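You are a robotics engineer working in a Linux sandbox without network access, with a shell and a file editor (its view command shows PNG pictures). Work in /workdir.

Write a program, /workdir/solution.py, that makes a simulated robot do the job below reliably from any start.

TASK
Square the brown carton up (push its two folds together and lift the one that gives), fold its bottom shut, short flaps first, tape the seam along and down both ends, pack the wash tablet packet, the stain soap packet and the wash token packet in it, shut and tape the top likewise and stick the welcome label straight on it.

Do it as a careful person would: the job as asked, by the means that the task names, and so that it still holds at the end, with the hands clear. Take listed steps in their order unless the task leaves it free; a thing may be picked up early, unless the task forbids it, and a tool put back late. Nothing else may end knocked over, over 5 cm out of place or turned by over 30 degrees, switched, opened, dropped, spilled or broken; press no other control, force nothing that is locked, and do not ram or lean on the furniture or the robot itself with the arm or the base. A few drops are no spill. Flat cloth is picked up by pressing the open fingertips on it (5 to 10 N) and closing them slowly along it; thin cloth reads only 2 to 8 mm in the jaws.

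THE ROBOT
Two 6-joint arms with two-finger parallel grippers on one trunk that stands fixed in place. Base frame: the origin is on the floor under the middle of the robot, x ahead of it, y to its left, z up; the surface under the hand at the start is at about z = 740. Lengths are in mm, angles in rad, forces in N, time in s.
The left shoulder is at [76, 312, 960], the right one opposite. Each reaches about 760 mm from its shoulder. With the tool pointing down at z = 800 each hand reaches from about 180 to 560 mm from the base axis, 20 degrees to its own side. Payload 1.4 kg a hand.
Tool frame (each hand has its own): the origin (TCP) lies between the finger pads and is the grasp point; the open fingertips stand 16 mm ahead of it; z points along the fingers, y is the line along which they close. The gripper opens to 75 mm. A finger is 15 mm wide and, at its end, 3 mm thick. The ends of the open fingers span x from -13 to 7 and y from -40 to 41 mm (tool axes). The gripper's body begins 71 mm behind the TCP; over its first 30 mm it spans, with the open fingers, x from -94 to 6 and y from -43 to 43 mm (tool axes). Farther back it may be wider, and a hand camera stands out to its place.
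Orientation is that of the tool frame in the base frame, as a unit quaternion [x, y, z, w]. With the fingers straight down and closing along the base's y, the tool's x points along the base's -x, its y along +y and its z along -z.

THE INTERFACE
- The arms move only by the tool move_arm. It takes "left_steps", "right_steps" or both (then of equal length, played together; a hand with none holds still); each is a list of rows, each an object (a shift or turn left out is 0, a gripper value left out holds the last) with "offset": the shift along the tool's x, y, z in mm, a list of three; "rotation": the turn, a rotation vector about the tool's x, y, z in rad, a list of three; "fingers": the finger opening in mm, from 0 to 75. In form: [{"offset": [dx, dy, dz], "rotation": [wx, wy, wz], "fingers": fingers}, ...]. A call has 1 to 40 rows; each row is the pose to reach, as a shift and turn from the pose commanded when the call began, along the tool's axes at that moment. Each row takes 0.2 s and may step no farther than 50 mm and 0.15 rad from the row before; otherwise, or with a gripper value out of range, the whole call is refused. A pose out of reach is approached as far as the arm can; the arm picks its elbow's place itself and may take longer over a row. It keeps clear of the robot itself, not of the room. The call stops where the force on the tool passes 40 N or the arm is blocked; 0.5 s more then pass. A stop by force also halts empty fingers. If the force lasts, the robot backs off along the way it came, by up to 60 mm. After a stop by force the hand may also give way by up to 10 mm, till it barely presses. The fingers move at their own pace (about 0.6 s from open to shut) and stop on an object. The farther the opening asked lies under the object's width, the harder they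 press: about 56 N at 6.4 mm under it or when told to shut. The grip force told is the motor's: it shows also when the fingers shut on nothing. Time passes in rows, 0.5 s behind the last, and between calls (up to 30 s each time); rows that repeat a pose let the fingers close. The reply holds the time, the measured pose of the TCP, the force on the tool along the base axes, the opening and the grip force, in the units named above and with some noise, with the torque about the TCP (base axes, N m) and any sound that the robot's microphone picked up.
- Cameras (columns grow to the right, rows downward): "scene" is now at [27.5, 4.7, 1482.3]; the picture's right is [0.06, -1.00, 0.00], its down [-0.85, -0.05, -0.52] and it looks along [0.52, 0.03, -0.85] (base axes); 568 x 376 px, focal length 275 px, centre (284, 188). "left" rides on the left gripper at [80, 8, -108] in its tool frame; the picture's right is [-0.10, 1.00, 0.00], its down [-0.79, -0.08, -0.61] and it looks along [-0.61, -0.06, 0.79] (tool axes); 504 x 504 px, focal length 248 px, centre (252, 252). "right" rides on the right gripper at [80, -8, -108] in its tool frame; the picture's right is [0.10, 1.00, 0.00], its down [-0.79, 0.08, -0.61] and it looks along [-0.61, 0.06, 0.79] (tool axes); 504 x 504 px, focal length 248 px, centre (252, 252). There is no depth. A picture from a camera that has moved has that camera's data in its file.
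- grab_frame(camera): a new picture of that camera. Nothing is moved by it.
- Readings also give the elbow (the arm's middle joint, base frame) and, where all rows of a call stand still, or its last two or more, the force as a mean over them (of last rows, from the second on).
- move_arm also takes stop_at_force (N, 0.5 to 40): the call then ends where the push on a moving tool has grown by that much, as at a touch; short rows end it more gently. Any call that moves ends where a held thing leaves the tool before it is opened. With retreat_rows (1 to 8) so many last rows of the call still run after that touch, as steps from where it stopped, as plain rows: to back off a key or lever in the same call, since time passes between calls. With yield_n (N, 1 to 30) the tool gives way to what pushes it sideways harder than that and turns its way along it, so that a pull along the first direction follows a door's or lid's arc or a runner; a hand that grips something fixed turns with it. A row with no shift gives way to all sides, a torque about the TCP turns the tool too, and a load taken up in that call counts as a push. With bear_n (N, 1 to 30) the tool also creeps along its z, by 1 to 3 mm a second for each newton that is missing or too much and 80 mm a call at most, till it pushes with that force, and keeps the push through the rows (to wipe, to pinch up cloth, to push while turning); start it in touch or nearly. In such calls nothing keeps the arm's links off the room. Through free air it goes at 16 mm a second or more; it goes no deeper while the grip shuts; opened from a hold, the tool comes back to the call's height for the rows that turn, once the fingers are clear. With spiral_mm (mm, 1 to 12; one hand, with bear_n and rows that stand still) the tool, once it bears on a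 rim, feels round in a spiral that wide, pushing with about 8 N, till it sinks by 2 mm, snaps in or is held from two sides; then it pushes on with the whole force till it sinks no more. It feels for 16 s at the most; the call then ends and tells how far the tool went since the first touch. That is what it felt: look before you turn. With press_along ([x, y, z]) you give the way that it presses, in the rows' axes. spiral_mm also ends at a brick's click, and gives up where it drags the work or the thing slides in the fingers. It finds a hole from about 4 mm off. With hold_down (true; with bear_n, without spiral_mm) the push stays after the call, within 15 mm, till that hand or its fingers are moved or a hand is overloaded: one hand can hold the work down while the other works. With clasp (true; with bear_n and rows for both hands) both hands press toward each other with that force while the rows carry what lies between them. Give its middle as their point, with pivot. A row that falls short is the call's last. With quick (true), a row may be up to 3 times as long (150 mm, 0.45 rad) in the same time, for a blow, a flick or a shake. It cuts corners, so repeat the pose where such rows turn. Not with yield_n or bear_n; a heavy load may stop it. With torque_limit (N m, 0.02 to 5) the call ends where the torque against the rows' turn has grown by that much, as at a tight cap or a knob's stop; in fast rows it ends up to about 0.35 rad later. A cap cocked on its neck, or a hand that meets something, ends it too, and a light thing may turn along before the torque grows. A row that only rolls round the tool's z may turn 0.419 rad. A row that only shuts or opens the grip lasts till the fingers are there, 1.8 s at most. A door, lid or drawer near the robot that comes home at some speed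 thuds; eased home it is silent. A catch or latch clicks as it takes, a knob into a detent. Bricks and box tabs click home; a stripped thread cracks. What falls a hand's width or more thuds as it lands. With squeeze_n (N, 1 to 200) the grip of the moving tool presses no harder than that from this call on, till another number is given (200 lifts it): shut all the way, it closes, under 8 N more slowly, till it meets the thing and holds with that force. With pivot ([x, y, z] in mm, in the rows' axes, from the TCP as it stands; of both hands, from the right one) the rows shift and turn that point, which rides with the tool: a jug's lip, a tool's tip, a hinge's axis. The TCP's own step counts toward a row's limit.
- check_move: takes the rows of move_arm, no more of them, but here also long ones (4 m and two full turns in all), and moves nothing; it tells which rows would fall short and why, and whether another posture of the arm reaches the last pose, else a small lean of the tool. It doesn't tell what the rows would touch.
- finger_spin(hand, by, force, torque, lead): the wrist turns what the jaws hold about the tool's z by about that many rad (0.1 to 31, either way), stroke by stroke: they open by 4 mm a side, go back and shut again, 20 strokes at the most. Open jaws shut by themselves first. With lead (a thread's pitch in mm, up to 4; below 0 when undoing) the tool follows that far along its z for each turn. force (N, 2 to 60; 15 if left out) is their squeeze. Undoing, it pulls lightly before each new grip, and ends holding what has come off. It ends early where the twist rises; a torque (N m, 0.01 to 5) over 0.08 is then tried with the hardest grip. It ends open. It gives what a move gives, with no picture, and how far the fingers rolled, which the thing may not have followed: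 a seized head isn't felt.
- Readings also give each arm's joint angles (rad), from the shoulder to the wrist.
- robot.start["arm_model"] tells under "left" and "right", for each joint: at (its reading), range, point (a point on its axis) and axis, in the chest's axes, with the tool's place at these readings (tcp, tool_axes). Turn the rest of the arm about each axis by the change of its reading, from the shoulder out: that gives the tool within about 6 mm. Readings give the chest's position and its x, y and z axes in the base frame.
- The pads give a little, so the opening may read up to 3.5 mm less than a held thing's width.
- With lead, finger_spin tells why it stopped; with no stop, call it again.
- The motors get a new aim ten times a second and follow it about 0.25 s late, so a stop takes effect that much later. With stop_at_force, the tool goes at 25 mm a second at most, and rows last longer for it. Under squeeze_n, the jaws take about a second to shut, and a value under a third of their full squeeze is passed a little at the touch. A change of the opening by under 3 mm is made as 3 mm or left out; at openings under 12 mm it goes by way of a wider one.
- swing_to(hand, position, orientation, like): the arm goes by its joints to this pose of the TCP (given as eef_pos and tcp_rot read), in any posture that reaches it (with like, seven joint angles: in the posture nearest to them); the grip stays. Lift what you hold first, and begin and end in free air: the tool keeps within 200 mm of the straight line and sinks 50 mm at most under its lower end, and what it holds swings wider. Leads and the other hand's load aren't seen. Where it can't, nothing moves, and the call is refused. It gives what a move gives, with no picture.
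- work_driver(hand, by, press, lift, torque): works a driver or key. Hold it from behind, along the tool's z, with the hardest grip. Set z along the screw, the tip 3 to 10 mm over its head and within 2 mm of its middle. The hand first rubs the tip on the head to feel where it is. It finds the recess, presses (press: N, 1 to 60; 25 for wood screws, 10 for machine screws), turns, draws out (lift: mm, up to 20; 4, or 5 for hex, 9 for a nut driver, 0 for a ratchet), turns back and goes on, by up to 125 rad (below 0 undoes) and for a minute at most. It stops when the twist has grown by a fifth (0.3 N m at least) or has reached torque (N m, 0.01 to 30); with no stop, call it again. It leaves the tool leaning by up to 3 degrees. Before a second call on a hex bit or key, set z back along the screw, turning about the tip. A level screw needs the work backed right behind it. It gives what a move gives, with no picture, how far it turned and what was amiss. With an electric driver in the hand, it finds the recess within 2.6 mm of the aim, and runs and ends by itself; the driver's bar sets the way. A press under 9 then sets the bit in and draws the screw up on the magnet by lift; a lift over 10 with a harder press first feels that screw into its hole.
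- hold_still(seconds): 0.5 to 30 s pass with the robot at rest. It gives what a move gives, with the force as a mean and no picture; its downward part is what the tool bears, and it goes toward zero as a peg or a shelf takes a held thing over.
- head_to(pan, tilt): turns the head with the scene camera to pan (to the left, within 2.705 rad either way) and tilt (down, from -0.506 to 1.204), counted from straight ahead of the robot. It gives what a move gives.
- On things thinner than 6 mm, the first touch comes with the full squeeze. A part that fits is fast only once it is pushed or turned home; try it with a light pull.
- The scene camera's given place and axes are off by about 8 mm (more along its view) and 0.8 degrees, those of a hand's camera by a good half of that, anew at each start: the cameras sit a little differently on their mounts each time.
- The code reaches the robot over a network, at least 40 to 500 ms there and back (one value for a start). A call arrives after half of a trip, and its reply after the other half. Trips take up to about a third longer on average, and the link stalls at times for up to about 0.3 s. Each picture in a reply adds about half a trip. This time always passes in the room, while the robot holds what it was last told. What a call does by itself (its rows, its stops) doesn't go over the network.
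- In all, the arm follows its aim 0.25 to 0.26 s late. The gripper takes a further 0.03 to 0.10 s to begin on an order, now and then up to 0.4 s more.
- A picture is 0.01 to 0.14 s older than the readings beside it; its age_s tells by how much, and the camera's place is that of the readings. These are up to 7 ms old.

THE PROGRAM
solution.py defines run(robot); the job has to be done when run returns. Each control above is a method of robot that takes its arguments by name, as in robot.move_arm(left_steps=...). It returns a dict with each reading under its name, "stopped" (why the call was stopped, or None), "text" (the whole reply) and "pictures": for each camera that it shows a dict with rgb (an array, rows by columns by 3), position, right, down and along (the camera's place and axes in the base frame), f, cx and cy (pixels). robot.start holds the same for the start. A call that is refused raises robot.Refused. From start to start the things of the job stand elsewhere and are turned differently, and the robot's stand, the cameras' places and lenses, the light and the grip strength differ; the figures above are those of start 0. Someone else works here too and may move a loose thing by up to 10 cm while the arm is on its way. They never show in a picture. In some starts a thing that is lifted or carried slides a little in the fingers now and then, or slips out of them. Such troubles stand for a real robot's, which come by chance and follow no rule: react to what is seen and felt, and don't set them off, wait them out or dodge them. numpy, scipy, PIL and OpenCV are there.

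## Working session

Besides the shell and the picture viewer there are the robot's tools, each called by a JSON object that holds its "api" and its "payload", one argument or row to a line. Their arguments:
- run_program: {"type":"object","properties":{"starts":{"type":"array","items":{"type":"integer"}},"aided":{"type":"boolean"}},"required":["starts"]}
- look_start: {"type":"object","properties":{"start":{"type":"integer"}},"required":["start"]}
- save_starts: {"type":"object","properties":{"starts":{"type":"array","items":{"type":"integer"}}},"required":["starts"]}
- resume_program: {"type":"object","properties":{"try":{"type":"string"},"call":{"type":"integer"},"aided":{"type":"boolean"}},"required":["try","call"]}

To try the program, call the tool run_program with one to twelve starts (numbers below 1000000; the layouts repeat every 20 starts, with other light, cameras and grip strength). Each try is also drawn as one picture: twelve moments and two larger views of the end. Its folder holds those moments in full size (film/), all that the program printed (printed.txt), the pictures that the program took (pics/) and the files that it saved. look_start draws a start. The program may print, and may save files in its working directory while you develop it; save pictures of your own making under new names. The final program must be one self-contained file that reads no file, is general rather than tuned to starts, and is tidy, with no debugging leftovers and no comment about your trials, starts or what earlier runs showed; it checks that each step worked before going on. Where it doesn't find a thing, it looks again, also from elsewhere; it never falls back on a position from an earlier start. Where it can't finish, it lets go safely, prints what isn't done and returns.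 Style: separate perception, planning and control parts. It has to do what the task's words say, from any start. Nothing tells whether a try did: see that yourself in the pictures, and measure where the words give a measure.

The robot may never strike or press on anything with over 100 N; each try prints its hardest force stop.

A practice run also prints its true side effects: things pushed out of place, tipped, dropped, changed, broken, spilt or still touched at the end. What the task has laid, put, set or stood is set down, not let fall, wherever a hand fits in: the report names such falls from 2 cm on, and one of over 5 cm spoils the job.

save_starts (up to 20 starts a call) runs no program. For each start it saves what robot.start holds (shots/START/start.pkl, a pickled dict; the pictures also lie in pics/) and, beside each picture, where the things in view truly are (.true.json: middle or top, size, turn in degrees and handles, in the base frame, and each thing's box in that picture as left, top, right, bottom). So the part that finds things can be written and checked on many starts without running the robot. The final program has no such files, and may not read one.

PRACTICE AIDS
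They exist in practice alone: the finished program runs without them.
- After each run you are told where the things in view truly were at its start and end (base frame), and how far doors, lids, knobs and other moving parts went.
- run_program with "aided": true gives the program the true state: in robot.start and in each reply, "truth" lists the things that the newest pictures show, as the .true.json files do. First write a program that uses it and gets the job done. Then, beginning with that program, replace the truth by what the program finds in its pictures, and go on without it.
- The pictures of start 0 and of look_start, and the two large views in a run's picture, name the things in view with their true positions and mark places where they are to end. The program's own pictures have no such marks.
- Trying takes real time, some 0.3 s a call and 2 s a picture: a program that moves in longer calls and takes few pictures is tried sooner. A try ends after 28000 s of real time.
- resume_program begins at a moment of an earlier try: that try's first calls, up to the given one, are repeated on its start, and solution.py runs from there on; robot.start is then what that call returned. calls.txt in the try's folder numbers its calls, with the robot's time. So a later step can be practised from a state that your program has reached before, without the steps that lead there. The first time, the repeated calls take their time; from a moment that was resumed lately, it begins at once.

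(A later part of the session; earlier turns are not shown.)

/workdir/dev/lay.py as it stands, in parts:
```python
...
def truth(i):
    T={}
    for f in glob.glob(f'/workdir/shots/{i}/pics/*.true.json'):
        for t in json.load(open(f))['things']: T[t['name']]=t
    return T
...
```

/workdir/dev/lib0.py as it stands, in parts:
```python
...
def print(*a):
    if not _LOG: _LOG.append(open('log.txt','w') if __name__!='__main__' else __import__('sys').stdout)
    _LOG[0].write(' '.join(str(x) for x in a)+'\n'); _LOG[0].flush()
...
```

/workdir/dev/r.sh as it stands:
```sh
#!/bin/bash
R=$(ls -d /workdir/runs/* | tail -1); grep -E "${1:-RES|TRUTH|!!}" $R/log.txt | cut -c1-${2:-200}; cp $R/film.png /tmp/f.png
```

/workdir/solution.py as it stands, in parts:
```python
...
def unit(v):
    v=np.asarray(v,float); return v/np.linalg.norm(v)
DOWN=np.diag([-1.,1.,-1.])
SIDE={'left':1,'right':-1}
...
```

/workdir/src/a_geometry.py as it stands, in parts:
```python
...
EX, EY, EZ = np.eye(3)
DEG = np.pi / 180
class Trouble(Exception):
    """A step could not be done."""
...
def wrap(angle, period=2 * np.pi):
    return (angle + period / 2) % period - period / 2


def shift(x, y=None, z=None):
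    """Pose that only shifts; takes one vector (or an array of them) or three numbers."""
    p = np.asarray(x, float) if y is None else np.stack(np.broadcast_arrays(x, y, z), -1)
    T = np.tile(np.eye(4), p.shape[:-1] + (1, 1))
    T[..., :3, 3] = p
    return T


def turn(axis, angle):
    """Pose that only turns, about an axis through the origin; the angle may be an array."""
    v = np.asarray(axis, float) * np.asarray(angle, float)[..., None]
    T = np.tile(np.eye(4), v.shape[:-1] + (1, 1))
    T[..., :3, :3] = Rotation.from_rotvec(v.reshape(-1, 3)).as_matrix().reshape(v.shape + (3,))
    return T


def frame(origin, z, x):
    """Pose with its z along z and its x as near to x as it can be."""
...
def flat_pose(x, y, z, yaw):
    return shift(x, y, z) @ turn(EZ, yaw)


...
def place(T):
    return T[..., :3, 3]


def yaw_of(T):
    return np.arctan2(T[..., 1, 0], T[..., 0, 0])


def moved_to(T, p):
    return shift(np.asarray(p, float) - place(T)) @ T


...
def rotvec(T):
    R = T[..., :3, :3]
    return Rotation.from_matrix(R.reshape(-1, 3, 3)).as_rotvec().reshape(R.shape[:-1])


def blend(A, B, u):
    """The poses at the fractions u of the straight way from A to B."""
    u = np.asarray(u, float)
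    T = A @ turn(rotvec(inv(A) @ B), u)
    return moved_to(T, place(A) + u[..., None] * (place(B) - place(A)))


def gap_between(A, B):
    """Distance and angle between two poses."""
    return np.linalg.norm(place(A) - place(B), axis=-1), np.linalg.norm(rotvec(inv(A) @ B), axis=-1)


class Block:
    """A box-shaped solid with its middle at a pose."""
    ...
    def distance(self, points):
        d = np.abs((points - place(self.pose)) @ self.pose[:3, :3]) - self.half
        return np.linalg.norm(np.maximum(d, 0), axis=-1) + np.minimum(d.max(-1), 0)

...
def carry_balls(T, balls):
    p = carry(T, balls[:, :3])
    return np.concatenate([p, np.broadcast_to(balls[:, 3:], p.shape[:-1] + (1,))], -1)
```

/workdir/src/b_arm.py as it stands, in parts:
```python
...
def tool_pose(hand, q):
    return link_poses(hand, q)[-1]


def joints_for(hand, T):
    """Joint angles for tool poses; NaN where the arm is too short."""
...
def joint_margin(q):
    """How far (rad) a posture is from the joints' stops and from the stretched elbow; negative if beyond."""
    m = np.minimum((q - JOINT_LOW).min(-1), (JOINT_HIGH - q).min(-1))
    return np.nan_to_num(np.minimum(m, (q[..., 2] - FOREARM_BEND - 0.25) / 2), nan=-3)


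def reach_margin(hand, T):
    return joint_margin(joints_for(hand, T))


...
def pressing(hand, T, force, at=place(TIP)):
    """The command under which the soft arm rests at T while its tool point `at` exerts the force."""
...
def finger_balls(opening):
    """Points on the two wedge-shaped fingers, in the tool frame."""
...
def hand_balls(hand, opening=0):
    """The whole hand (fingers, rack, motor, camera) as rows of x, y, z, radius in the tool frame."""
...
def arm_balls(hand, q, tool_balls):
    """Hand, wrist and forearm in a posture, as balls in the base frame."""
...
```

```bash
cd /workdir/src; cat > /tmp/t.py <<'E'
exec(open('/workdir/src/a_geometry.py').read()+open('/workdir/src/b_arm.py').read())
np.set_printoptions(precision=2,suppress=True,linewidth=200)
ROL=np.array([135,-48,0.])
def gun(s,z,phi):
    phi=np.asarray(phi)*DEG
    x=np.stack([-np.cos(phi),0*phi,-np.sin(phi)],-1); y=np.stack([-np.sin(phi),0*phi,np.cos(phi)],-1)
    return frame(np.stack([s,0*s,z],-1),np.cross(x,y),x)@shift(-ROL)
K={'start95':[(-127,-50,95),(-127,0,95),(-100,14,70),(50,14,60),(50,14,95)],
'start80':[(-127,-50,80),(-127,0,80),(-100,14,60),(50,14,45),(100,14,45)],
'top':[(-100,14,50),(0,14,40),(110,14,30)],
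'end':[(0,14,40),(100,14,25),(127,0,-5),(127,-50,-5),(127,-50,15)]}
mount=Block(shift(0,0,880),[300,900,40])
bases=[Block(shift(60,y,940),[130,130,140]) for y in(-300,300)]
gb=np.array([(x,-18,0,16) for x in(-150,-110,-70,-30)]+[(25,10,0,55)],float)
hand='right'; hb=hand_balls(hand,22)
for rev in(-1,1):
 for k,keys in K.items():
  G=gun(*np.array(keys,float).T)
  for top in (919,845):
    s=''
    for psi in range(0,360,15):
      best=[]
      for c in((390,0),(440,0),(400,-50),(400,60),(400,130)):
       for beta in(-30,0,15,30,45,60):
        b=beta*DEG; TG=frame([-47,-18,-8],np.array([np.sin(b),0,-np.cos(b)]),rev*EX)
        L=flat_pose(*c,top,psi*DEG); T=L@G@TG; q=joints_for(hand,T); m=joint_margin(q).min()
        if m<0: continue
        B=np.concatenate([carry_balls(T,hb),carry_balls(L@G,gb)],1)
        cl=min((o.distance(B[...,:3])-B[...,3]).min() for o in[mount]+bases)
        best.append((min(m,cl/100),beta,c))
      if best and max(best)[0]>0.05: s+=' |%d: %.2f b%d %s'%(psi,*max(best))
    print('nat' if rev<0 else 'rev',k,top,s)
E
python3 /tmp/t.py
```

```text
nat start95 919 
nat start95 845 
nat start80 919 
nat start80 845  |195: 0.13 b15 (390, 0)
nat top 919  |180: 0.06 b15 (400, -50) |195: 0.29 b30 (440, 0) |210: 0.41 b45 (390, 0) |225: 0.29 b60 (400, 60)
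nat top 845  |195: 0.11 b60 (440, 0) |210: 0.28 b15 (400, 130) |225: 0.32 b60 (400, 130) |240: 0.27 b60 (400, 60)
nat end 919  |90: 0.09 b-30 (400, 60)
nat end 845 
rev start95 919  |75: 0.21 b0 (440, 0) |90: 0.43 b0 (440, 0) |105: 0.60 b0 (440, 0) |120: 0.72 b0 (440, 0) |135: 0.76 b0 (390, 0) |150: 0.66 b0 (390, 0) |165: 0.44 b0 (390, 0) |180: 0.24 b0 (390, 0)
rev start95 845  |75: 0.21 b0 (440, 0) |90: 0.34 b0 (440, 0) |105: 0.52 b15 (440, 0) |120: 0.68 b15 (440, 0) |135: 0.77 b15 (390, 0) |150: 0.62 b15 (390, 0) |165: 0.51 b0 (400, 60) |180: 0.29 b0 (400, 60)
rev start80 919  |75: 0.06 b0 (400, -50) |90: 0.32 b0 (400, -50) |105: 0.46 b0 (400, -50) |120: 0.61 b0 (440, 0) |135: 0.75 b0 (440, 0) |150: 0.68 b0 (400, 60) |165: 0.56 b0 (400, 60) |180: 0.38 b0 (400, 60) |195: 0.15 b0 (400, 60)
rev start80 845  |75: 0.15 b0 (400, -50) |90: 0.26 b0 (390, 0) |105: 0.40 b0 (440, 0) |120: 0.53 b15 (400, -50) |135: 0.74 b15 (440, 0) |150: 0.63 b15 (390, 0) |165: 0.54 b15 (400, 60) |180: 0.38 b0 (400, 130) |195: 0.15 b0 (400, 60)
rev top 919  |90: 0.20 b0 (400, -50) |105: 0.45 b0 (400, -50) |120: 0.61 b0 (400, -50) |135: 0.59 b0 (400, -50) |150: 0.77 b15 (440, 0) |165: 0.72 b15 (400, 60) |180: 0.63 b45 (390, 0) |195: 0.57 b60 (400, -50) |210: 0.44 b45 (400, 60) |225: 0.34 b60 (400, 60)
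rev top 845  |90: 0.26 b0 (400, -50) |105: 0.32 b0 (400, -50) |120: 0.40 b0 (440, 0) |135: 0.33 b0 (400, -50) |150: 0.44 b30 (400, -50) |165: 0.49 b60 (440, 0) |180: 0.53 b60 (440, 0) |195: 0.47 b60 (400, 60) |210: 0.36 b60 (400, 130) |225: 0.28 b45 (400, 130)
rev end 919  |90: 0.11 b-30 (390, 0) |105: 0.19 b-30 (440, 0)
rev end 845 
```

```bash
cd /workdir/dev; cat lay.py; python3 lay.py; ls /tmp/*.png
```

```text
import json,glob,pickle,numpy as np,cv2
def truth(i):
    T={}
    for f in glob.glob(f'/workdir/shots/{i}/pics/*.true.json'):
        for t in json.load(open(f))['things']: T[t['name']]=t
    return T
if __name__=='__main__':
  tiles=[]
  for i in range(20):
    s=pickle.load(open(f'/workdir/shots/{i}/start.pkl','rb')); P=s['pictures']['scene']
    k=4.; W,H=int(1500/k),int(900/k)
    Y,X=np.meshgrid(750-np.arange(W)*k,1000-np.arange(H)*k)
    D=np.dstack([X,Y,X*0+742])-P['position']; z=D@P['along']
    u=(D@P['right'])/z*P['f']+P['cx']; v=(D@P['down'])/z*P['f']+P['cy']
    im=cv2.remap(np.ascontiguousarray(P['rgb'][...,::-1]),u.astype('f4'),v.astype('f4'),cv2.INTER_LINEAR)
    px=lambda p:(int((750-p[1])/k),int((1000-p[0])/k))
    for n,t in truth(i).items():
        if 'size' not in t or 'centre' not in t: continue
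        a=np.radians(t['yaw']); ex=np.array([np.cos(a),np.sin(a)]); ey=np.array([-ex[1],ex[0]]); c=np.array(t['centre'][:2]); sx,sy=t['size'][:2]
        if n=='brown carton': c=c+75*ex; sx,sy=370,250
        cv2.polylines(im,[np.array([px(c+ex*sx/2*a+ey*sy/2*b) for a,b in[(1,1),(1,-1),(-1,-1),(-1,1)]])],True,(0,255,255),1)
    cv2.drawMarker(im,px([400,0]),(0,255,0),0,10); cv2.putText(im,str(i),(5,20),0,0.7,(255,0,255),2)
    tiles.append(im)
  cv2.imwrite('/tmp/a.png',np.vstack([np.hstack(tiles[r*4:r*4+4]) for r in range(5)]))
/tmp/a.png
/tmp/b.png
/tmp/f.png
/tmp/m0.png
/tmp/m1.png
```

View /tmp/a.png

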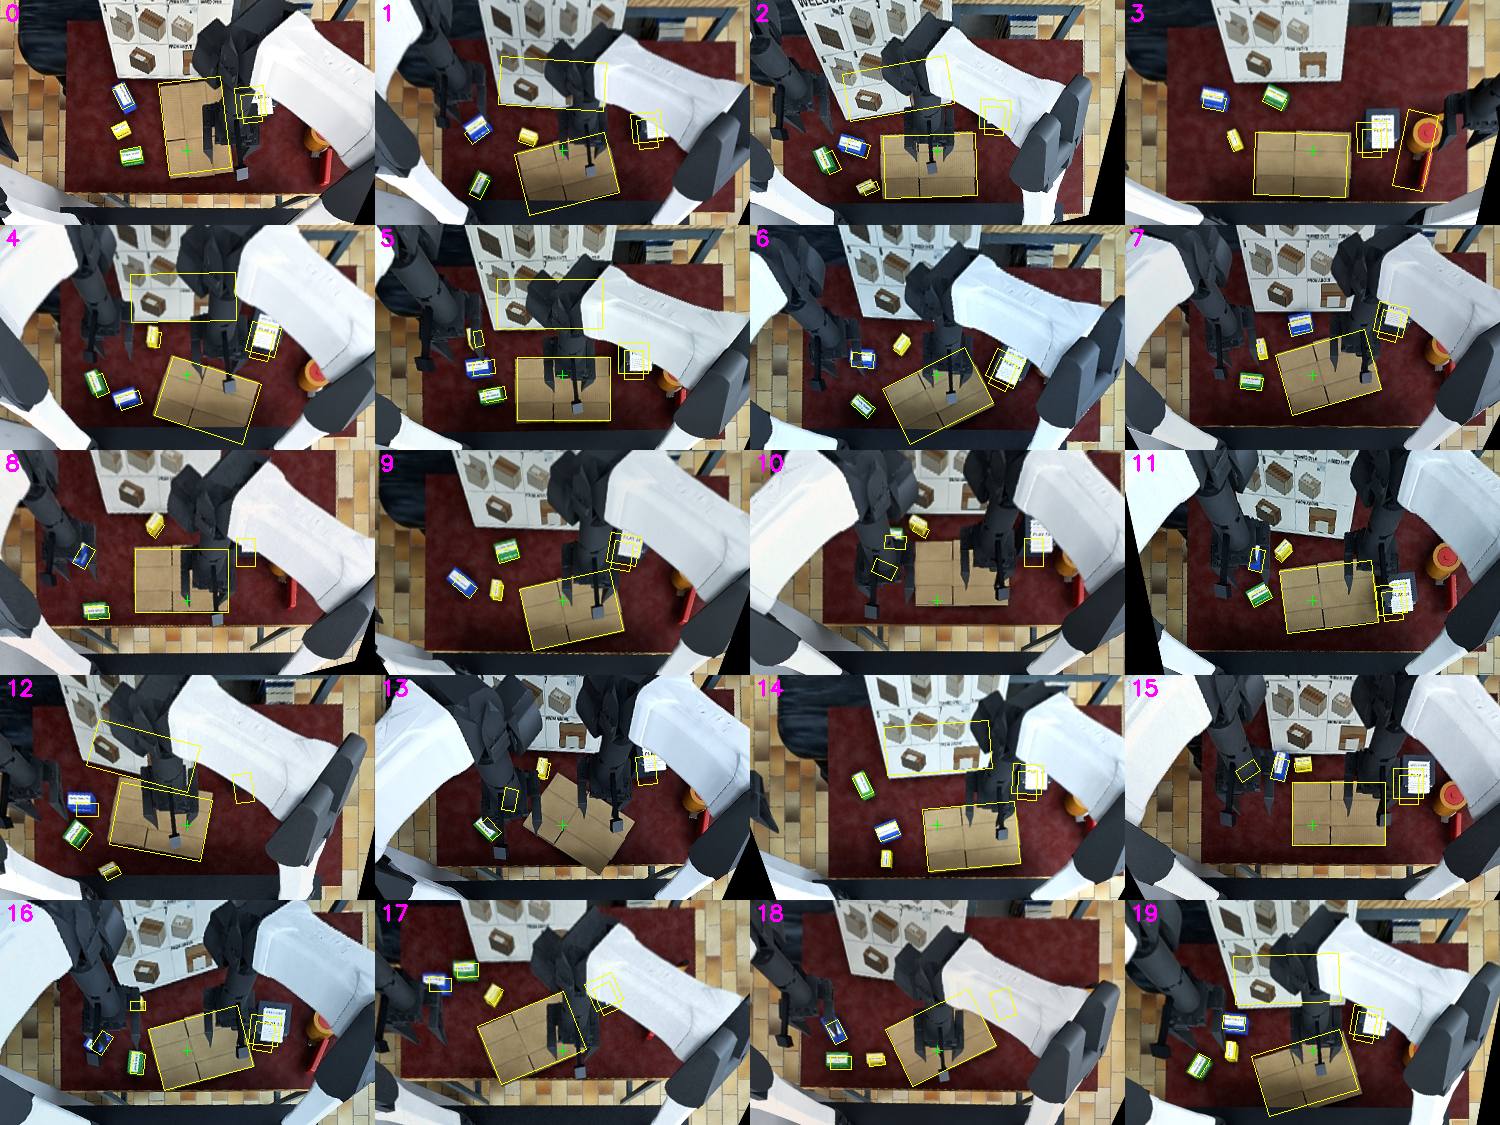

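```bash
cd /workdir/src; cat > c_things.py <<'E'
# ======================================================================================================================
# Models: the things of the job
# ======================================================================================================================

TABLE = 740.0
LONG, SHORT, BOARD, FLAP = 220.0, 150.0, 3.0, 75.0          # the carton's walls and flaps
LONG_HINGE, SHORT_HINGE = 50.7, 46.7                        # the flaps' creases, from the middle of the walls
ON_FLAPS, ON_BOTTOM = LONG_HINGE + FLAP + 0.7, LONG_HINGE + 2.0     # height of the middle of a standing carton


def carton_blocks(pose, corner=np.pi / 2, upper=(0, 0), lower=(0, 0)):
    """Walls and flaps of the carton, whose frame has x along the seam and z along the tube.

    `corner` is the angle between its walls; `upper` and `lower` tell how far the (long, short) flaps are folded in.
    """
    c, s = SHORT / 2 * np.cos(corner), SHORT / 2 * np.sin(corner)
    folds = np.array([[-LONG / 2 - c, s, 0], [LONG / 2 - c, s, 0], [LONG / 2 + c, -s, 0], [-LONG / 2 + c, -s, 0]])
    blocks = []
    for i in range(4):
        a, b = folds[i], folds[(i + 1) % 4]
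        length, hinge = np.linalg.norm(b - a), (LONG_HINGE, SHORT_HINGE)[i % 2]
        wall = pose @ frame((a + b) / 2, EZ, b - a) @ shift(0, BOARD / 2, 0)
        blocks.append(Block(wall, (length, BOARD, 2 * hinge), "carton wall %d" % i))
        for up, angles, end in ((1, upper, "upper"), (-1, lower, "lower")):
            flap = wall @ shift(0, 0, up * hinge) @ turn(EX, up * angles[i % 2]) @ shift(0, 0, up * (FLAP / 2 + 0.7))
            blocks.append(Block(flap, (length - 6, BOARD, FLAP), "carton %s %s flap" % (end, ("long", "short")[i % 2])))
    return blocks


# The tape gun's frame lies at the middle of its outline: x toward the head, y toward the side of the roll.
ROLLER, ROLLER_RADIUS = np.array([135, -48, 0.0]), 14.0
GUN_BLOCKS = [Block(shift(-93, -18, -8), (120, 22, 30), "gun handle"), Block(shift(25, 10, 0), (100, 100, 56), "gun roll"),
              Block(shift(112, -20, 0), (80, 76, 58), "gun head")]
GUN_BALLS = np.array([(x, -18, -8, 17) for x in (-140, -110, -80)]
                     + [(25 + 28 * np.cos(a), 10 + 28 * np.sin(a), 0, 30) for a in np.arange(8) * np.pi / 4]
                     + [(x, y, z, 14) for x, y in ((135, -48), (138, -15), (100, -30), (100, 0)) for z in (-15, 15)])


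E
cat > e_planning.py <<'E'
# ======================================================================================================================
# Planning
# ======================================================================================================================

ROBOT_BLOCKS = [Block(shift(0, 0, 880), (290, 900, 40), "robot")] + [
    Block(shift(60, y, 950), (120, 120, 140), "robot") for y in (-300, 300)]
TABLE_BLOCK = Block(shift(700, 0, TABLE - 50), (1100, 2000, 100), "table")


class Scene:
    """What the arms must keep off: lists of blocks by the name of the thing."""

    def __init__(self):
        self.things = {"table": [TABLE_BLOCK], "robot": ROBOT_BLOCKS}

    def blocks(self, without=()):
        return [b for name, blocks in self.things.items() if name not in without for b in blocks]


def clearance(balls, blocks, other=None):
    """Least distance from each set of balls to the blocks and to the other balls."""
    least = np.full(balls.shape[:-2], 200.0)
    low, high = balls[..., :3].reshape(-1, 3).min(0) - 100, balls[..., :3].reshape(-1, 3).max(0) + 100
    for block in blocks:
        corners = block.corners()
        if (corners.max(0) > low).all() and (corners.min(0) < high).all():
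            least = np.minimum(least, (block.distance(balls[..., :3]) - balls[..., 3]).min(-1))
    if other is not None:
        least = np.minimum(least, ball_gap(balls, other))
    return least


def ball_gap(a, b):
    p, q = a[..., :3], b[..., :3]
    d2 = (p ** 2).sum(-1)[..., :, None] + (q ** 2).sum(-1)[..., None, :] - 2 * p @ np.swapaxes(q, -1, -2)
    return (np.sqrt(np.maximum(d2, 0)) - a[..., :, None, 3] - b[..., None, :, 3]).min((-1, -2))


def orientations(axis, cone, step=10 * DEG, rolls=24):
    """Tool orientations whose z lies within a cone round an axis, and the angle of each from that axis."""
    base = frame(np.zeros(3), axis, EX if abs(unit(axis)[0]) < 0.9 else EY)
    found, tilts = [], []
    for tilt in np.arange(0, cone + 1e-6, step):
        for way in np.linspace(0, 2 * np.pi, max(1, int(2 * np.pi * np.sin(tilt) / step)), endpoint=False):
            found.append(base @ turn((np.cos(way), np.sin(way), 0), tilt) @ turn(EZ, np.arange(rolls) * 2 * np.pi / rolls))
            tilts += [tilt] * rolls
    return np.concatenate(found), np.array(tilts)


def choose(hand, paths, cost, tool_balls, blocks, other=None, room=15.0, keep=1):
    """Of candidate paths (candidates x poses), the one that is cheap, well within reach and clear of the blocks.

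    Returns its index, its joint margin and its clearance; with keep > 1, a list of the best.
    """
    q = joints_for(hand, paths)
    margin = joint_margin(q).min(1)
    if q.shape[1] > 1:
        margin[np.nan_to_num(np.abs(np.diff(q, axis=1))).max((1, 2)) > 1.6] = -3
    bound = np.where(margin > 0.02, np.minimum(margin / 0.35, 1) - cost, -np.inf)
    order = np.argsort(-bound)[:np.isfinite(bound).sum()]
    scored = []
    for i in range(0, len(order), 32):
        batch = order[i:i + 32]
        if len(scored) >= keep and scored[keep - 1][0] >= bound[batch[0]]:
            break
        gap = clearance(arm_balls(hand, q[batch], tool_balls), blocks, other).min(1)
        score = bound[batch] - 2 * np.maximum(0, 1 - gap / room) ** 2 - 3 * (gap < 0)
        scored = sorted(scored + list(zip(score, batch, margin[batch], gap)), reverse=True)[:keep]
    if not scored:
        raise Trouble("the %s hand has no posture for the step" % hand)
    return scored[0][1:] if keep == 1 else [s[1:] for s in scored]


def route(hand, start, goal, tool_balls, blocks, other, room=22.0):
    """Postures from start to goal between which straight joint moves keep clear."""
    ends = arm_balls(hand, np.array([start, goal]), tool_balls)
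    end_gaps = clearance(ends, blocks, other)

    def free(a, b):
        q = np.linspace(a, b, int(np.abs(b - a).max() / 0.035) + 2)
        balls = arm_balls(hand, q, tool_balls)
        away = np.linalg.norm(balls[:, None, :, :3] - ends[..., :3], axis=-1).max(-1)
        need = np.minimum(room, (np.minimum(end_gaps, room) - 3 + 0.12 * away).min(1))
        return (clearance(balls, blocks, other) >= need).all() and (q[:, 2] > FOREARM_BEND + 0.15).all()

    def shortened(way):
        kept, i = [way[0]], 0
        while i < len(way) - 1:
            i = next(j for j in range(len(way) - 1, i, -1) if j == i + 1 or free(way[i], way[j]))
            kept.append(way[i])
        return kept

    def escapes(q):
        T = tool_pose(hand, q)
        tries = [shift(0, 0, up) @ T @ shift(0, 0, -back) for up, back in
                 ((60, 0), (0, 50), (60, 50), (130, 0), (130, 70), (220, 60), (0, 120))]
        return [e for e in joints_for(hand, np.array(tries)) if joint_margin(e) > 0.02 and free(q, e)]

    if free(start, goal):
        return [start, goal]
    trees = [[[q]] + [[q, e] for e in escapes(q)] for q in (start, goal)]
    for a, b in sorted(itertools.product(*trees), key=lambda ab: np.abs(np.diff(ab[0] + ab[1][::-1], axis=0)).sum()):
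        if free(a[-1], b[-1]):
            return shortened(a + b[::-1])
    rng = np.random.default_rng(0)
    for n in range(500):
        grow, meet = trees[n % 2], trees[1 - n % 2]
        aim = np.clip(start + (goal - start) * rng.random() + rng.normal(size=6) * (0.25 + n / 800) - [0, 0.15, 0.1, 0, 0, 0],
                      JOINT_LOW + 0.1, JOINT_HIGH - 0.1)
        near = min(grow, key=lambda way: np.linalg.norm(way[-1] - aim))
        aim = near[-1] + (aim - near[-1]) * min(1, 0.6 / np.linalg.norm(aim - near[-1]))
        if free(near[-1], aim):
            grow.append(near + [aim])
            far = min(meet, key=lambda way: np.linalg.norm(way[-1] - aim))
            if free(aim, far[-1]):
                way = grow[-1] + far[::-1]
                return shortened(way[::-1] if n % 2 else way)
    raise Trouble("the %s arm finds no free way" % hand)


E
cat > f_control.py <<'E'
# ======================================================================================================================
# Control
# ======================================================================================================================


class Arms:
    """Moves the two arms and keeps track of what they have been told."""

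    def __init__(self, robot, scene):
        self.robot, self.scene, self.reply = robot, scene, robot.start
        self.aim = {hand: self.pose(hand) for hand in HANDS}
        self.load = {hand: np.zeros((0, 4)) for hand in HANDS}      # what each hand holds, as balls in its tool frame
        self.halted = None

    def pose(self, hand):
        T = shift(self.reply[hand + "_eef_pos"])
        T[:3, :3] = Rotation.from_quat(self.reply[hand + "_tcp_rot"]).as_matrix()
        return T

    def tip(self, hand):
        return place(self.pose(hand) @ TIP)

    def joints(self, hand):
        return np.delete(self.reply[hand + "_joint angles"], 2)

    def width(self, hand):
        return self.reply[hand + "_width"]

    def tool_balls(self, hand, opening=None):
        return np.r_[hand_balls(hand, self.width(hand) if opening is None else opening), self.load[hand]]

    def balls(self, hand):
        return arm_balls(hand, self.joints(hand), self.tool_balls(hand))

    def picture(self, camera):
        return self.robot.grab_frame(camera=camera)["pictures"][camera]

    def play(self, rows, fingers=None, **options):
        """Send rows of poses ({hand: poses}, of equal length). False if the robot halted on the way."""
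        count = len(next(iter(rows.values())))
        for first in range(0, count, 40):
            steps = {}
            for hand, poses in rows.items():
                relative = inv(self.aim[hand]) @ poses[first:first + 40]
                grip = {"fingers": float(fingers[hand])} if fingers and hand in fingers else {}
                steps[hand + "_steps"] = [dict(offset=p.tolist(), rotation=w.tolist(), **grip)
                                          for p, w in zip(place(relative), rotvec(relative))]
            self.reply = self.robot.move_arm(**steps, **options)
            self.halted = self.reply["stopped"] or next((key for key in self.reply if "out of reach" in key), None)
            if self.halted:
                self.aim = {hand: self.pose(hand) for hand in HANDS}
                return False
            self.aim.update({hand: poses[first:first + 40][-1] for hand, poses in rows.items()})
        return True

    def follow(self, paths, step=20.0, spin=0.1, fingers=None, rest=0, **options):
        """Go straight from pose to pose ({hand: pose or poses}), the hands in step with each other."""
        paths = {hand: np.r_[self.aim[hand][None], np.reshape(path, (-1, 4, 4))] for hand, path in paths.items()}
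        gaps = [gap_between(path[:-1], path[1:]) for path in paths.values()]
        time = np.r_[0, np.cumsum(np.max([np.maximum(d / step, a / spin) for d, a in gaps], 0) + 1e-6)]
        corners = np.r_[0, np.flatnonzero(np.diff(time) > 1) + 1, np.flatnonzero(np.diff(time) > 1), len(time) - 1]
        corners = np.unique(corners)
        ticks = np.concatenate([np.linspace(time[a], time[b], int(np.ceil(time[b] - time[a])) + 1)[1:]
                                for a, b in zip(corners, corners[1:])] + [[time[-1]] * rest])
        at = np.interp(ticks, time, np.arange(len(time)))
        leg = np.minimum(at.astype(int), len(time) - 2)
        rows = {hand: np.array([blend(path[i], path[i + 1], u) for i, u in zip(leg, at - leg)])
                for hand, path in paths.items()}
        return self.play(rows, fingers, **options)

    def grip(self, hand, opening, **options):
        self.play({hand: self.aim[hand][None]}, {hand: opening}, **options)
        return self.width(hand)

    def travel(self, hand, goal, opening=None, without=(), step=40.0):
        """Bring a hand to a pose through free air, round whatever is in the way."""
        q = joints_for(hand, goal)
        if joint_margin(q) < -0.02:
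            raise Trouble("a place is out of the %s hand's reach" % hand)
        balls = self.tool_balls(hand)
        if opening is not None:
            balls = np.r_[balls, finger_balls(opening)]
        way = route(hand, self.joints(hand), q, balls, self.scene.blocks(without), self.balls(OTHER[hand]))
        postures = np.concatenate([np.linspace(a, b, int(np.abs(b - a).max() / 0.05) + 2)[1:] for a, b in zip(way, way[1:])])
        fingers = None if opening is None else {hand: opening}
        if not self.follow({hand: tool_pose(hand, postures)}, step, 0.14 * step / 40, fingers):
            raise Trouble("the %s arm was stopped on its way: %s" % (hand, self.halted))

    def settle(self, goals, within=1.0):
        """Take up the sag and friction of the joints, so that the hands read the given poses."""
        for _ in range(3):
            off = {hand: T @ inv(self.pose(hand)) for hand, T in goals.items()}
            if all(np.linalg.norm(place(T @ TIP) - self.tip(hand)) < within for hand, T in goals.items()):
                break
            self.follow({hand: blend(self.aim[hand], off[hand] @ self.aim[hand], 0.8) for hand in goals})


E
cat > ../dev/dbg.py <<'E'
# ---------------- development aids ----------------
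import pickle,glob,sys,os
np.set_printoptions(precision=1,suppress=True,linewidth=200)
_LOG=[]
def log(*a):
    if not _LOG: _LOG.append(open('log.txt','w') if __name__!='__main__' else sys.stdout)
    _LOG[0].write(' '.join(str(x) for x in a)+'\n'); _LOG[0].flush()
REC=[]; STATE={}
_play=Arms.play
def play(s,rows,fingers=None,**o):
    ok=_play(s,rows,fingers,**o); CALLS[0]+=0
    for h in rows:
        log('   #%d t%.0f'%(CALLS[0],s.reply['time']),h[0],s.tip(h).round().astype(int),'lag',(s.tip(h)-place(rows[h][-1]@TIP)).round().astype(int),'F',np.round(s.reply[h+'_ft_force']).astype(int),'w',s.width(h),'m%.2f'%joint_margin(s.joints(h)),s.halted or '',*[v for k,v in s.reply.items() if 'sound' in k or 'heard' in k])
    return ok
Arms.play=play
CALLS=[0]
class Spy:
    def __init__(s,robot): s._r=robot; s.start=robot.start; s.Refused=robot.Refused; s.truth={}; s.last=robot.start; s.take(robot.start)
    def take(s,r):
        s.truth={t['name'].replace('brown carton ','').replace('brown ',''):t for t in r.get('truth',[])}; s.last=r
    def __getattr__(s,n):
        f=getattr(s._r,n)
        def g(**k):
            r=f(**k); CALLS[0]+=1; s.take(r); return r
        return g
def save(A,**kw):
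    STATE.update(kw); pickle.dump(dict(aim=A.aim,load=A.load,things=A.scene.things,state=STATE,pose={h:A.pose(h) for h in HANDS},calls=CALLS[0]),open('save_%d.pkl'%CALLS[0],'wb')); log('SAVED at call',CALLS[0],os.path.basename(os.getcwd()))
def begin(robot):
    robot=Spy(robot); A=Arms(robot,Scene())
    if robot.start['time']>0:
        for f in sorted(glob.glob('/workdir/runs/*/save_*.pkl'))[::-1]:
            d=pickle.load(open(f,'rb'))
            if all(gap_between(d['pose'][h],A.pose(h))[0]<1.5 for h in HANDS):
                A.aim,A.load,A.scene.things=d['aim'],d['load'],d['things']; STATE.update(d['state']); CALLS[0]=d['calls']; log('resumed',f); break
        else: log('NO SAVE FOUND')
    return A
def true_box(A,pic='scene'):
    if pic: A.picture(pic)
    t=A.robot.truth; Wd=STATE.get('W',90)
    for n,k in(('left wall',0),('right wall',0),('back wall',1)):
        if n in t: Wd=180-t[n]['now'] if k else t[n]['now']; break
    STATE['W']=Wd; fl={n:v['now'] for n,v in t.items() if 'flap' in n}
    c,s=75*np.cos(np.radians(Wd)),75*np.sin(np.radians(Wd)); K=np.array([[-110-c,s,0],[110-c,s,0],[110+c,-s,0],[-110+c,-s,0]]); a_=[];b_=[]
    for i,w in enumerate(['front','right','back','left']):
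        a,b=K[i],K[(i+1)%4]; n=np.cross(EZ,unit(b-a)); m=(a+b)/2+1.5*n; h=46.7 if i%2 else 50.7
        k='carton' if i==0 else w+' wall'
        if k in t: a_.append(m); b_.append(t[k]['centre'])
        for e,en in((1,'top'),(-1,'bottom')):
            k=f'{w} {en} flap'
            if k in t:
                an=np.radians(fl[k]); pv=m+e*h*EZ; a_+=[pv,pv+38.2*(e*EZ*np.cos(an)-n*np.sin(an))]; b_+=[t[k]['pivot'],t[k]['centre']]
    if len(a_)<4: log('BOX ?'); return None
    a_=np.array(a_);b_=np.array(b_); R=Rotation.align_vectors(b_-b_.mean(0),a_-a_.mean(0))[0].as_matrix(); T=shift(b_.mean(0)-R@a_.mean(0)); T[:3,:3]=R
    log('BOX',place(T),'yaw %.1f'%(yaw_of(T)/DEG),'Z',np.round(R[:,2]*100),'W %.0f'%Wd,' '.join('%s=%.0f'%(''.join(w[0] for w in n.split()[:2]).upper(),a) for n,a in sorted(fl.items()) if abs(a)>1),
        {k:(v.get('centre'),v.get('size')) for k,v in t.items() if 'tape' in k and 'gun' not in k} or '')
    return T
def true_pose(A,name):
    v=A.robot.truth[name]; return flat_pose(*v['centre'],v['yaw']*DEG)
def true_scene(A):
    for n,v in A.robot.truth.items():
        if 'size' in v and 'centre' in v and any(k in n for k in('packet','feeder','leaflet','welcome label')): A.scene.things[n]=[Block(true_pose(A,n),v['size'],n)]
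E
cat > ../dev/mk.sh <<'E'
#!/bin/bash
cat /workdir/src/[a-y]_*.py /workdir/dev/dbg.py /workdir/dev/$1 > /workdir/solution.py; cd /workdir; python3 -m py_compile solution.py
E
chmod +x ../dev/mk.sh; cd ../dev; python3 -c "
from lay import truth
for i in (3,8):
  for n,t in truth(i).items():
    if 'carton' not in n: print(i,n,{k:v for k,v in t.items() if k not in('name','box')})
"; tail -3 ../runs/027_start8/calls.txt | cut -c1-150
```

```text
3 wash tablet packet {'centre': [589.0, 393.0, 758.0], 'size': [88.0, 54.0, 36.0], 'yaw': 78.0, 'tilt': 0, 'foot_top_z': [740.0, 776.0]}
3 stain soap packet {'centre': [597.0, 152.0, 755.0], 'size': [84.0, 50.0, 30.0], 'yaw': -116.0, 'tilt': 0, 'foot_top_z': [740.0, 770.0]}
3 wash token packet {'centre': [431.0, 313.0, 755.0], 'size': [62.0, 34.0, 30.0], 'yaw': -158.0, 'tilt': 0, 'foot_top_z': [740.0, 770.0]}
3 welcome label {'centre': [426.0, -238.0, 815.0], 'size': [76.0, 114.0, 0.0], 'yaw': -89.0, 'tilt': 0, 'foot_top_z': [814.0, 816.0]}
3 red tape gun {'centre': [397.0, -412.0, 769.0], 'size': [307.0, 125.0, 58.0], 'yaw': -12.0, 'tilt': 0, 'foot_top_z': [740.0, 798.0], 'handles': [[302.0, -410.0, 769.0]]}
3 label feeder {'centre': [452.0, -238.0, 777.0], 'size': [120.0, 118.0, 75.0], 'yaw': -89.0, 'tilt': 0, 'foot_top_z': [740.0, 815.0]}
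8 wash tablet packet {'centre': [575.0, 414.0, 758.0], 'size': [88.0, 54.0, 36.0], 'yaw': -31.0, 'tilt': 0, 'foot_top_z': [740.0, 776.0]}
8 stain soap packet {'centre': [348.0, 355.0, 755.0], 'size': [84.0, 50.0, 30.0], 'yaw': 94.0, 'tilt': 0, 'foot_top_z': [740.0, 770.0]}
8 wash token packet {'centre': [683.0, 122.0, 755.0], 'size': [62.0, 34.0, 30.0], 'yaw': -36.0, 'tilt': 0, 'foot_top_z': [740.0, 770.0]}
8 welcome label {'centre': [590.0, -235.0, 815.0], 'size': [76.0, 114.0, 0.0], 'yaw': -90.0, 'tilt': 0, 'foot_top_z': [814.0, 816.0]}
67 109.0 s move_arm
68 109.2 s grab_frame
69 120.0 s hold_still
```

```bash
cd /workdir/dev; sed -i 's/Block(shift(-93, -18, -8)/Block(shift(-93, -18, 0)/; s/(x, -18, -8, 17)/(x, -18, 0, 17)/' ../src/c_things.py; cat > x1.py <<'E'
def upright(T): return flat_pose(*place(T),yaw_of(T))
def turn_by_flap(A,hand,box,goal,side):
    way=blend(box,goal,np.linspace(0,1,7))
    G=np.array([shift(x,side*76.5,LONG_HINGE+FLAP-12)@turn(EY,t)@DOWN@turn(EZ,r) for x in(0,) for t in np.arange(-60,61,10)*DEG for r in(0,np.pi)])
    P=way[None]@G[:,None]
    i,m,c=choose(hand,P,np.zeros(len(G)),hand_balls(hand,30),A.scene.blocks(['carton']),A.balls(OTHER[hand])); log('turn',i,m,c)
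    A.travel(hand,P[i,0]@shift(0,0,-45),50); A.follow({hand:P[i,0]},12); A.settle({hand:P[i,0]}); A.grip(hand,0)
    A.follow({hand:shift(0,0,3)@P[i]},12,.08); A.settle({hand:P[i,-1]}); A.grip(hand,50); A.follow({hand:P[i,-1]@shift(0,0,-45)})
def flap_touch(box,s,a,r,lean,F=0,roll=0):
    a=a*DEG; hand='left' if s>0 else 'right'
    T=box@shift(0,s*76.5,LONG_HINGE)@turn(EX,s*a)@shift(0,s*4.5,r)
    R=moved_to(box@turn(EX,-s*lean*DEG)@DOWN,place(T))@inv(TIP)
    return pressing(hand,R,-s*F*T[:3,1])
def run(robot):
    A=begin(robot); true_scene(A); box=upright(true_box(A)@turn(EX,np.pi)); true_scene(A)
    A.follow({h:shift(0,SIDE[h]*70,60)@A.aim[h] for h in HANDS})
    A.scene.things['carton']=carton_blocks(box,upper=(0,78*DEG))
    A.travel('left',shift(280,330,1020)@DOWN)
    turn_by_flap(A,'right',box,flat_pose(400,0,place(box)[2],0),-1)
    box=upright(true_box(A)@turn(EX,np.pi)); A.scene.things['carton']=carton_blocks(box,upper=(0,78*DEG))
    for h in HANDS: A.travel(h,shift(0,SIDE[h]*25,0)@flap_touch(box,SIDE[h],0,58,35),0)
    save(A,box=box)
    def arc(L,F,r=58,lean=35):
        A.follow({h:[flap_touch(box,SIDE[h],a,r,lean,F) for a in L] for h in HANDS},6); true_box(A,None)
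    arc([0],0); arc([0],1); arc([10,20,30],2); arc([40,50,60],2); arc([70,80,90],2,55); arc([90],4,55); arc([90],7,55); A.picture('left'); arc([90],11,55)
    arc([90,75,60,45,30,15],0); true_box(A); save(A)
if __name__=='__main__':
    for a in(0,45,90): print(joints_for('left',flap_touch(flat_pose(400,0,866,0),1,a,58,35)))
E
./mk.sh x1.py; python3 ../solution.py
```

```text
[0.3 0.4 1.4 1.1 1.  0.3]
[0.4 0.5 1.4 1.  1.  0.5]
[0.4 0.5 1.5 0.9 1.  0.5]
```

{"api": "resume_program", "payload": {
  "try": "027_start8",
  "call": 69,
  "aided": true
}}

```text
start 8: the program crashed; ended at 124 s after 3 calls; force stops 0; side effects: none; picture: runs/030_start8/film.png
truly, at the start (base frame, mm): brown carton middle [476.0, 97.0, 742.0], turned -90.0 degrees; wash tablet packet middle [575.0, 414.0, 758.0], turned -31.0 degrees; brown carton inside top [431.0, 97.0, 818.0], turned -90.0 degrees; stain soap packet middle [348.0, 355.0, 755.0], turned 94.0 degrees; wash token packet middle [683.0, 122.0, 755.0], turned -36.0 degrees; welcome label middle [590.0, -235.0, 815.0], turned -90.0 degrees; brown carton back bottom flap middle [387.0, -53.0, 751.0], turned to 0.0 degrees (shut 90.0, open 0.0); brown carton left bottom flap middle [391.0, 132.0, 748.0], turned to 0.0 degrees (shut 90.0, open 0.0); brown carton left wall middle [476.0, 132.0, 748.0], turned to 2.0 degrees (shut 90.0, open 0.0); brown carton front bottom flap middle [387.0, 97.0, 742.0], turned to 0.0 degrees (shut 90.0, open 0.0); brown carton back wall middle [476.0, -53.0, 751.0], turned to 178.0 degrees (shut 90.0, open 0.0); brown carton left top flap middle [561.0, 132.0, 748.0], turned to 0.0 degrees (shut 90.0, open 0.0); brown carton front top flap middle [565.0,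 97.0, 742.0], turned to 0.0 degrees (shut 90.0, open 0.0); brown carton back top flap middle [564.0, -53.0, 751.0], turned to 0.0 degrees (shut 90.0, open 0.0)
truly, at the end (base frame, mm): brown carton middle [302.0, 8.0, 866.0], turned -97.0 degrees; wash tablet packet middle [575.0, 414.0, 758.0], turned -31.0 degrees; brown carton inside top [379.0, -1.0, 911.0], turned -97.0 degrees; stain soap packet middle [334.0, 328.0, 755.0], turned 95.0 degrees; wash token packet middle [683.0, 122.0, 755.0], turned -36.0 degrees; welcome label middle [590.0, -235.0, 815.0], turned -90.0 degrees; brown carton right bottom flap middle [371.0, -77.0, 924.0], turned to 74.4 degrees (shut 90.0, open 0.0); brown carton right wall middle [366.0, -114.0, 866.0], turned to 88.6 degrees (shut 90.0, open 0.0); brown carton front bottom flap middle [302.0, 8.0, 955.0], turned to 0.1 degrees (shut 90.0, open 0.0); brown carton back bottom flap middle [455.0, -13.0, 955.0], turned to 0.0 degrees (shut 90.0, open 0.0); brown carton back wall middle [455.0, -13.0, 866.0], turned to 91.4 degrees (shut 90.0, open 0.0); brown carton right top flap middle [366.0, -114.0, 782.0], turned to -0.0 degrees (shut 90.0, open 0.0); brown carton left bottom flap middle [386.0, 71.0, 919.0], turned to 81.5 degrees (shut 90.0, open 0.0); brown carton front top flap middle [304.0, 8.0, 778.0], turned to 2.0 degrees (shut 90.0, open 0.0); brown carton back top flap middle [455.0, -13.0, 778.0], turned to -0.1 degrees (shut 90.0, open 0.0); brown carton left wall middle [391.0, 108.0, 866.0], turned to 88.6 degrees (shut 90.0, open 0.0)
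truly, parts that move: brown carton back bottom flap turns from 90 (shut) to 0 (open) degrees: 0 at the start, 0 to 0 on the way, 0 at the end; brown carton left bottom flap turns from 90 (shut) to 0 (open) degrees: 0 at the start, 0 to 81.5 on the way, 81.5 at the end; brown carton left wall turns from 90 (shut) to 0 (open) degrees: 2 at the start, 2 to 88.6 on the way, 88.6 at the end; brown carton front bottom flap turns from 90 (shut) to 0 (open) degrees: 0 at the start, 0 to 0.1 on the way, 0.1 at the end; brown carton back wall turns from 90 (shut) to 0 (open) degrees: 178 at the start, 91.4 to 178 on the way, 91.4 at the end; brown carton left top flap turns from 90 (shut) to 0 (open) degrees: 0 at the start, 0 to 0 on the way, 0 at the end; brown carton front top flap turns from 90 (shut) to 0 (open) degrees: 0 at the start, 0 to 2 on the way, 2 at the end; brown carton back top flap turns from 90 (shut) to 0 (open) degrees: 0 at the start, -0.1 to 0 on the way, -0.1 at the end
Traceback (most recent call last):
  File "solution.py", line 580, in run
    turn_by_flap(A,'right',box,flat_pose(400,0,place(box)[2],0),-1)
    ~~~~~~~~~~~~^^^^^^^^^^^^^^^^^^^^^^^^^^^^^^^^^^^^^^^^^^^^^^^^^^^
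  File "solution.py", line 567, in turn_by_flap
    i,m,c=choose(hand,P,np.zeros(len(G)),hand_balls(hand,30),A.scene.blocks(['carton']),A.balls(OTHER[hand])); log('turn',i,m,c)
          ~~~~~~^^^^^^^^^^^^^^^^^^^^^^^^^^^^^^^^^^^^^^^^^^^^^^^^^^^^^^^^^^^^^^^^^^^^^^^^^^^^^^^^^^^^^^^^^^^^^
  File "solution.py", line 353, in choose
    raise Trouble("the %s hand has no posture for the step" % hand)
<run_path>.Trouble: the right hand has no posture for the step
```

```bash
cd /workdir/dev; ./r.sh "." 150
```

```text
NO SAVE FOUND
BOX [378.5  -2.7 866.4] yaw -96.4 Z [  -0.   -0. -100.] W 89 FT=2 LB=82 RB=74 
   #2 t122 l [362 146 995] lag [ 1 -1  1] F [ 0  0 -2] w 0.0 m0.03 
   #2 t122 r [ 345 -146  994] lag [ 1 -1  0] F [ 0  0 -1] w 0.0 m0.09 
   #3 t124 l [ 281  331 1008] lag [1 1 4] F [1 0 1] w 0.0 m0.05 
```

```bash
cd /workdir/dev; cat >> dbg.py <<'E'
class Fake:
    """kinematic stand-in for dry runs"""
    class Refused(Exception): pass
    def __init__(s,poses=None,widths=(0,0),time=0,truth=()):
        s.P=dict(poses); s.w=dict(zip(HANDS,widths)); s.t=time; s.truth=list(truth); s.start=s.reply()
    def reply(s):
        r=dict(time=s.t,stopped=None,text='',truth=s.truth,pictures={c:None for c in('scene','left','right')})
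        for h in HANDS:
            r.update({h+'_eef_pos':place(s.P[h]),h+'_tcp_rot':Rotation.from_matrix(s.P[h][:3,:3]).as_quat(),h+'_width':s.w[h],h+'_ft_force':np.zeros(3),h+'_finger_force':0,h+'_joint angles':np.insert(joints_for(h,s.P[h]),2,0)})
        return r
    def move_arm(s,**k):
        for h in HANDS:
            rows=k.get(h+'_steps'); 
            if not rows: continue
            P=np.array([s.P[h]]+[s.P[h]@shift(r['offset'])@turn(r['rotation'],1.) for r in rows]); d,a=gap_between(P[:-1],P[1:])
            assert d.max()<=50 and a.max()<=.15,(d.max(),a.max())
            m=reach_margin(h,P[1:]).min()
            if m<0: log('   !! margin',h,m,joints_for(h,P[1:])[reach_margin(h,P[1:]).argmin()].round(2).tolist())
            s.P[h]=P[-1]; s.w[h]=rows[-1].get('fingers',s.w[h]); n=len(rows)
        s.t+=.2*n+.6; return s.reply()
    def grab_frame(s,camera): return s.reply()
    def hold_still(s,seconds): return s.reply()
    def head_to(s,**k): return s.reply()
def dry(run_,f,start=None,widths=(0,0)):
    global save
    sys.path.insert(0,'/workdir/dev'); from lay import truth
    d=pickle.load(open(glob.glob('/workdir/runs/'+f)[0],'rb')); save=lambda A,**k:STATE.update(k); STATE['dry']=1
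    run_(Fake(d['pose'],widths,1,truth(start).values() if start is not None else ()))
_true_box=true_box
def true_box(A,pic='scene',expect=None):
    if STATE.get('dry'): return expect
    return _true_box(A,pic)
def upright(T):
    if T[2,2]<0: T=T@turn(EX,np.pi)
    return flat_pose(*place(T),yaw_of(T))
def facing(T,yaw):
    return T@turn(EZ,np.pi) if abs(wrap(yaw_of(T)-yaw))>np.pi/2 else T
E
python3 - <<'E'
import re
s=open('x1.py').read()
s=s.replace("def upright(T): return flat_pose(*place(T),yaw_of(T))\n","")
s=s.replace("box=upright(true_box(A)@turn(EX,np.pi)); true_scene(A)","box=upright(true_box(A,expect=flat_pose(378.5,-2.7,866.4,-96.4*DEG))); true_scene(A)")
s=s.replace("    A.follow({h:shift(0,SIDE[h]*70,60)@A.aim[h] for h in HANDS})\n","")
s=s.replace("    A.travel('left',shift(280,330,1020)@DOWN)\n","    A.travel('left',shift(330,380,1020)@turn(EY,-.5)@DOWN)\n")
s=s.replace("flat_pose(400,0,place(box)[2],0),-1)","flat_pose(400,0,place(box)[2],-np.pi),-1)")
s=s.replace("box=upright(true_box(A)@turn(EX,np.pi)); A.scene","box=facing(upright(true_box(A,expect=flat_pose(400,0,866.4,0))),0); A.scene")
s=s[:s.index("if __name__")]+"""if __name__=='__main__':
    from scipy.spatial.transform import Rotation as Ro
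    STATE['dry']=1; save=lambda A,**k:0
    run(Fake({h:shift(350,SIDE[h]*75,960)@turn(EX,-SIDE[h]*.1)@turn(EY,-.2)@DOWN for h in HANDS}))
"""
open('x1.py','w').write(s)
E
./mk.sh x1.py; cd /tmp; python3 /workdir/solution.py 2>&1 | tail -40
```

```text
   #1 t2 l [ 338  380 1006] lag [0 0 0] F [0 0 0] w 0 m0.54 
turn 25 0.5081082415645459 87.87808914992644
   #2 t6 r [300 -19 995] lag [0 0 0] F [0 0 0] w 50.0 m0.80 
   #3 t8 r [304  20 972] lag [0 0 0] F [0 0 0] w 50.0 m0.85 
   #4 t8 r [304  20 972] lag [0 0 0] F [0 0 0] w 0.0 m0.85 
   #5 t14 r [414  76 975] lag [0 0 0] F [0 0 0] w 0.0 m0.50 
   #6 t15 r [414  76 973] lag [0 0 0] F [0 0 0] w 0.0 m0.51 
   #7 t16 r [414  76 973] lag [0 0 0] F [0 0 0] w 50.0 m0.51 
   #8 t17 r [375  76 995] lag [0 0 0] F [0 0 0] w 50.0 m0.50 
   #9 t19 l [400 106 975] lag [0 0 0] F [0 0 0] w 0.0 m0.37 
   #10 t23 r [ 400 -106  975] lag [0 0 0] F [0 0 0] w 0.0 m0.37 
   #11 t24 l [400  81 975] lag [0 0 0] F [0 0 0] w 0.0 m0.41 
   #11 t24 r [400 -81 975] lag [0 0 0] F [0 0 0] w 0.0 m0.41 
   #12 t25 l [400  77 977] lag [0 0 0] F [0 0 0] w 0.0 m0.41 
   #12 t25 r [400 -77 977] lag [0 0 0] F [0 0 0] w 0.0 m0.41 
   #13 t27 l [400  47 969] lag [0 0 0] F [0 0 0] w 0.0 m0.43 
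   #13 t27 r [400 -47 969] lag [0 0 0] F [0 0 0] w 0.0 m0.43 
   #14 t29 l [399  28 945] lag [0 0 0] F [0 0 0] w 0.0 m0.45 
   #14 t29 r [399 -28 945] lag [0 0 0] F [0 0 0] w 0.0 m0.45 
   #15 t31 l [399  26 913] lag [0 0 0] F [0 0 0] w 0.0 m0.49 
   #15 t31 r [399 -26 913] lag [0 0 0] F [0 0 0] w 0.0 m0.49 
   #16 t32 l [398  30 905] lag [0 0 0] F [0 0 0] w 0.0 m0.49 
   #16 t32 r [398 -30 905] lag [0 0 0] F [0 0 0] w 0.0 m0.49 
   #17 t33 l [395  37 893] lag [0 0 0] F [0 0 0] w 0.0 m0.50 
   #17 t33 r [395 -37 893] lag [0 0 0] F [0 0 0] w 0.0 m0.50 
   #19 t34 l [392  46 877] lag [0 0 0] F [0 0 0] w 0.0 m0.51 
   #19 t34 r [392 -46 877] lag [0 0 0] F [0 0 0] w 0.0 m0.51 
   #20 t39 l [400  66 974] lag [0 0 0] F [0 0 0] w 0.0 m0.43 
   #20 t39 r [400 -66 974] lag [0 0 0] F [0 0 0] w 0.0 m0.43 
```

```bash
cd /workdir/dev; sed -i 's/choose(hand,P,np.zeros(len(G)),/choose(hand,P,0.3*(1+G[:,2,2]),/' x1.py; ./mk.sh x1.py
```

```text
(no output)
```

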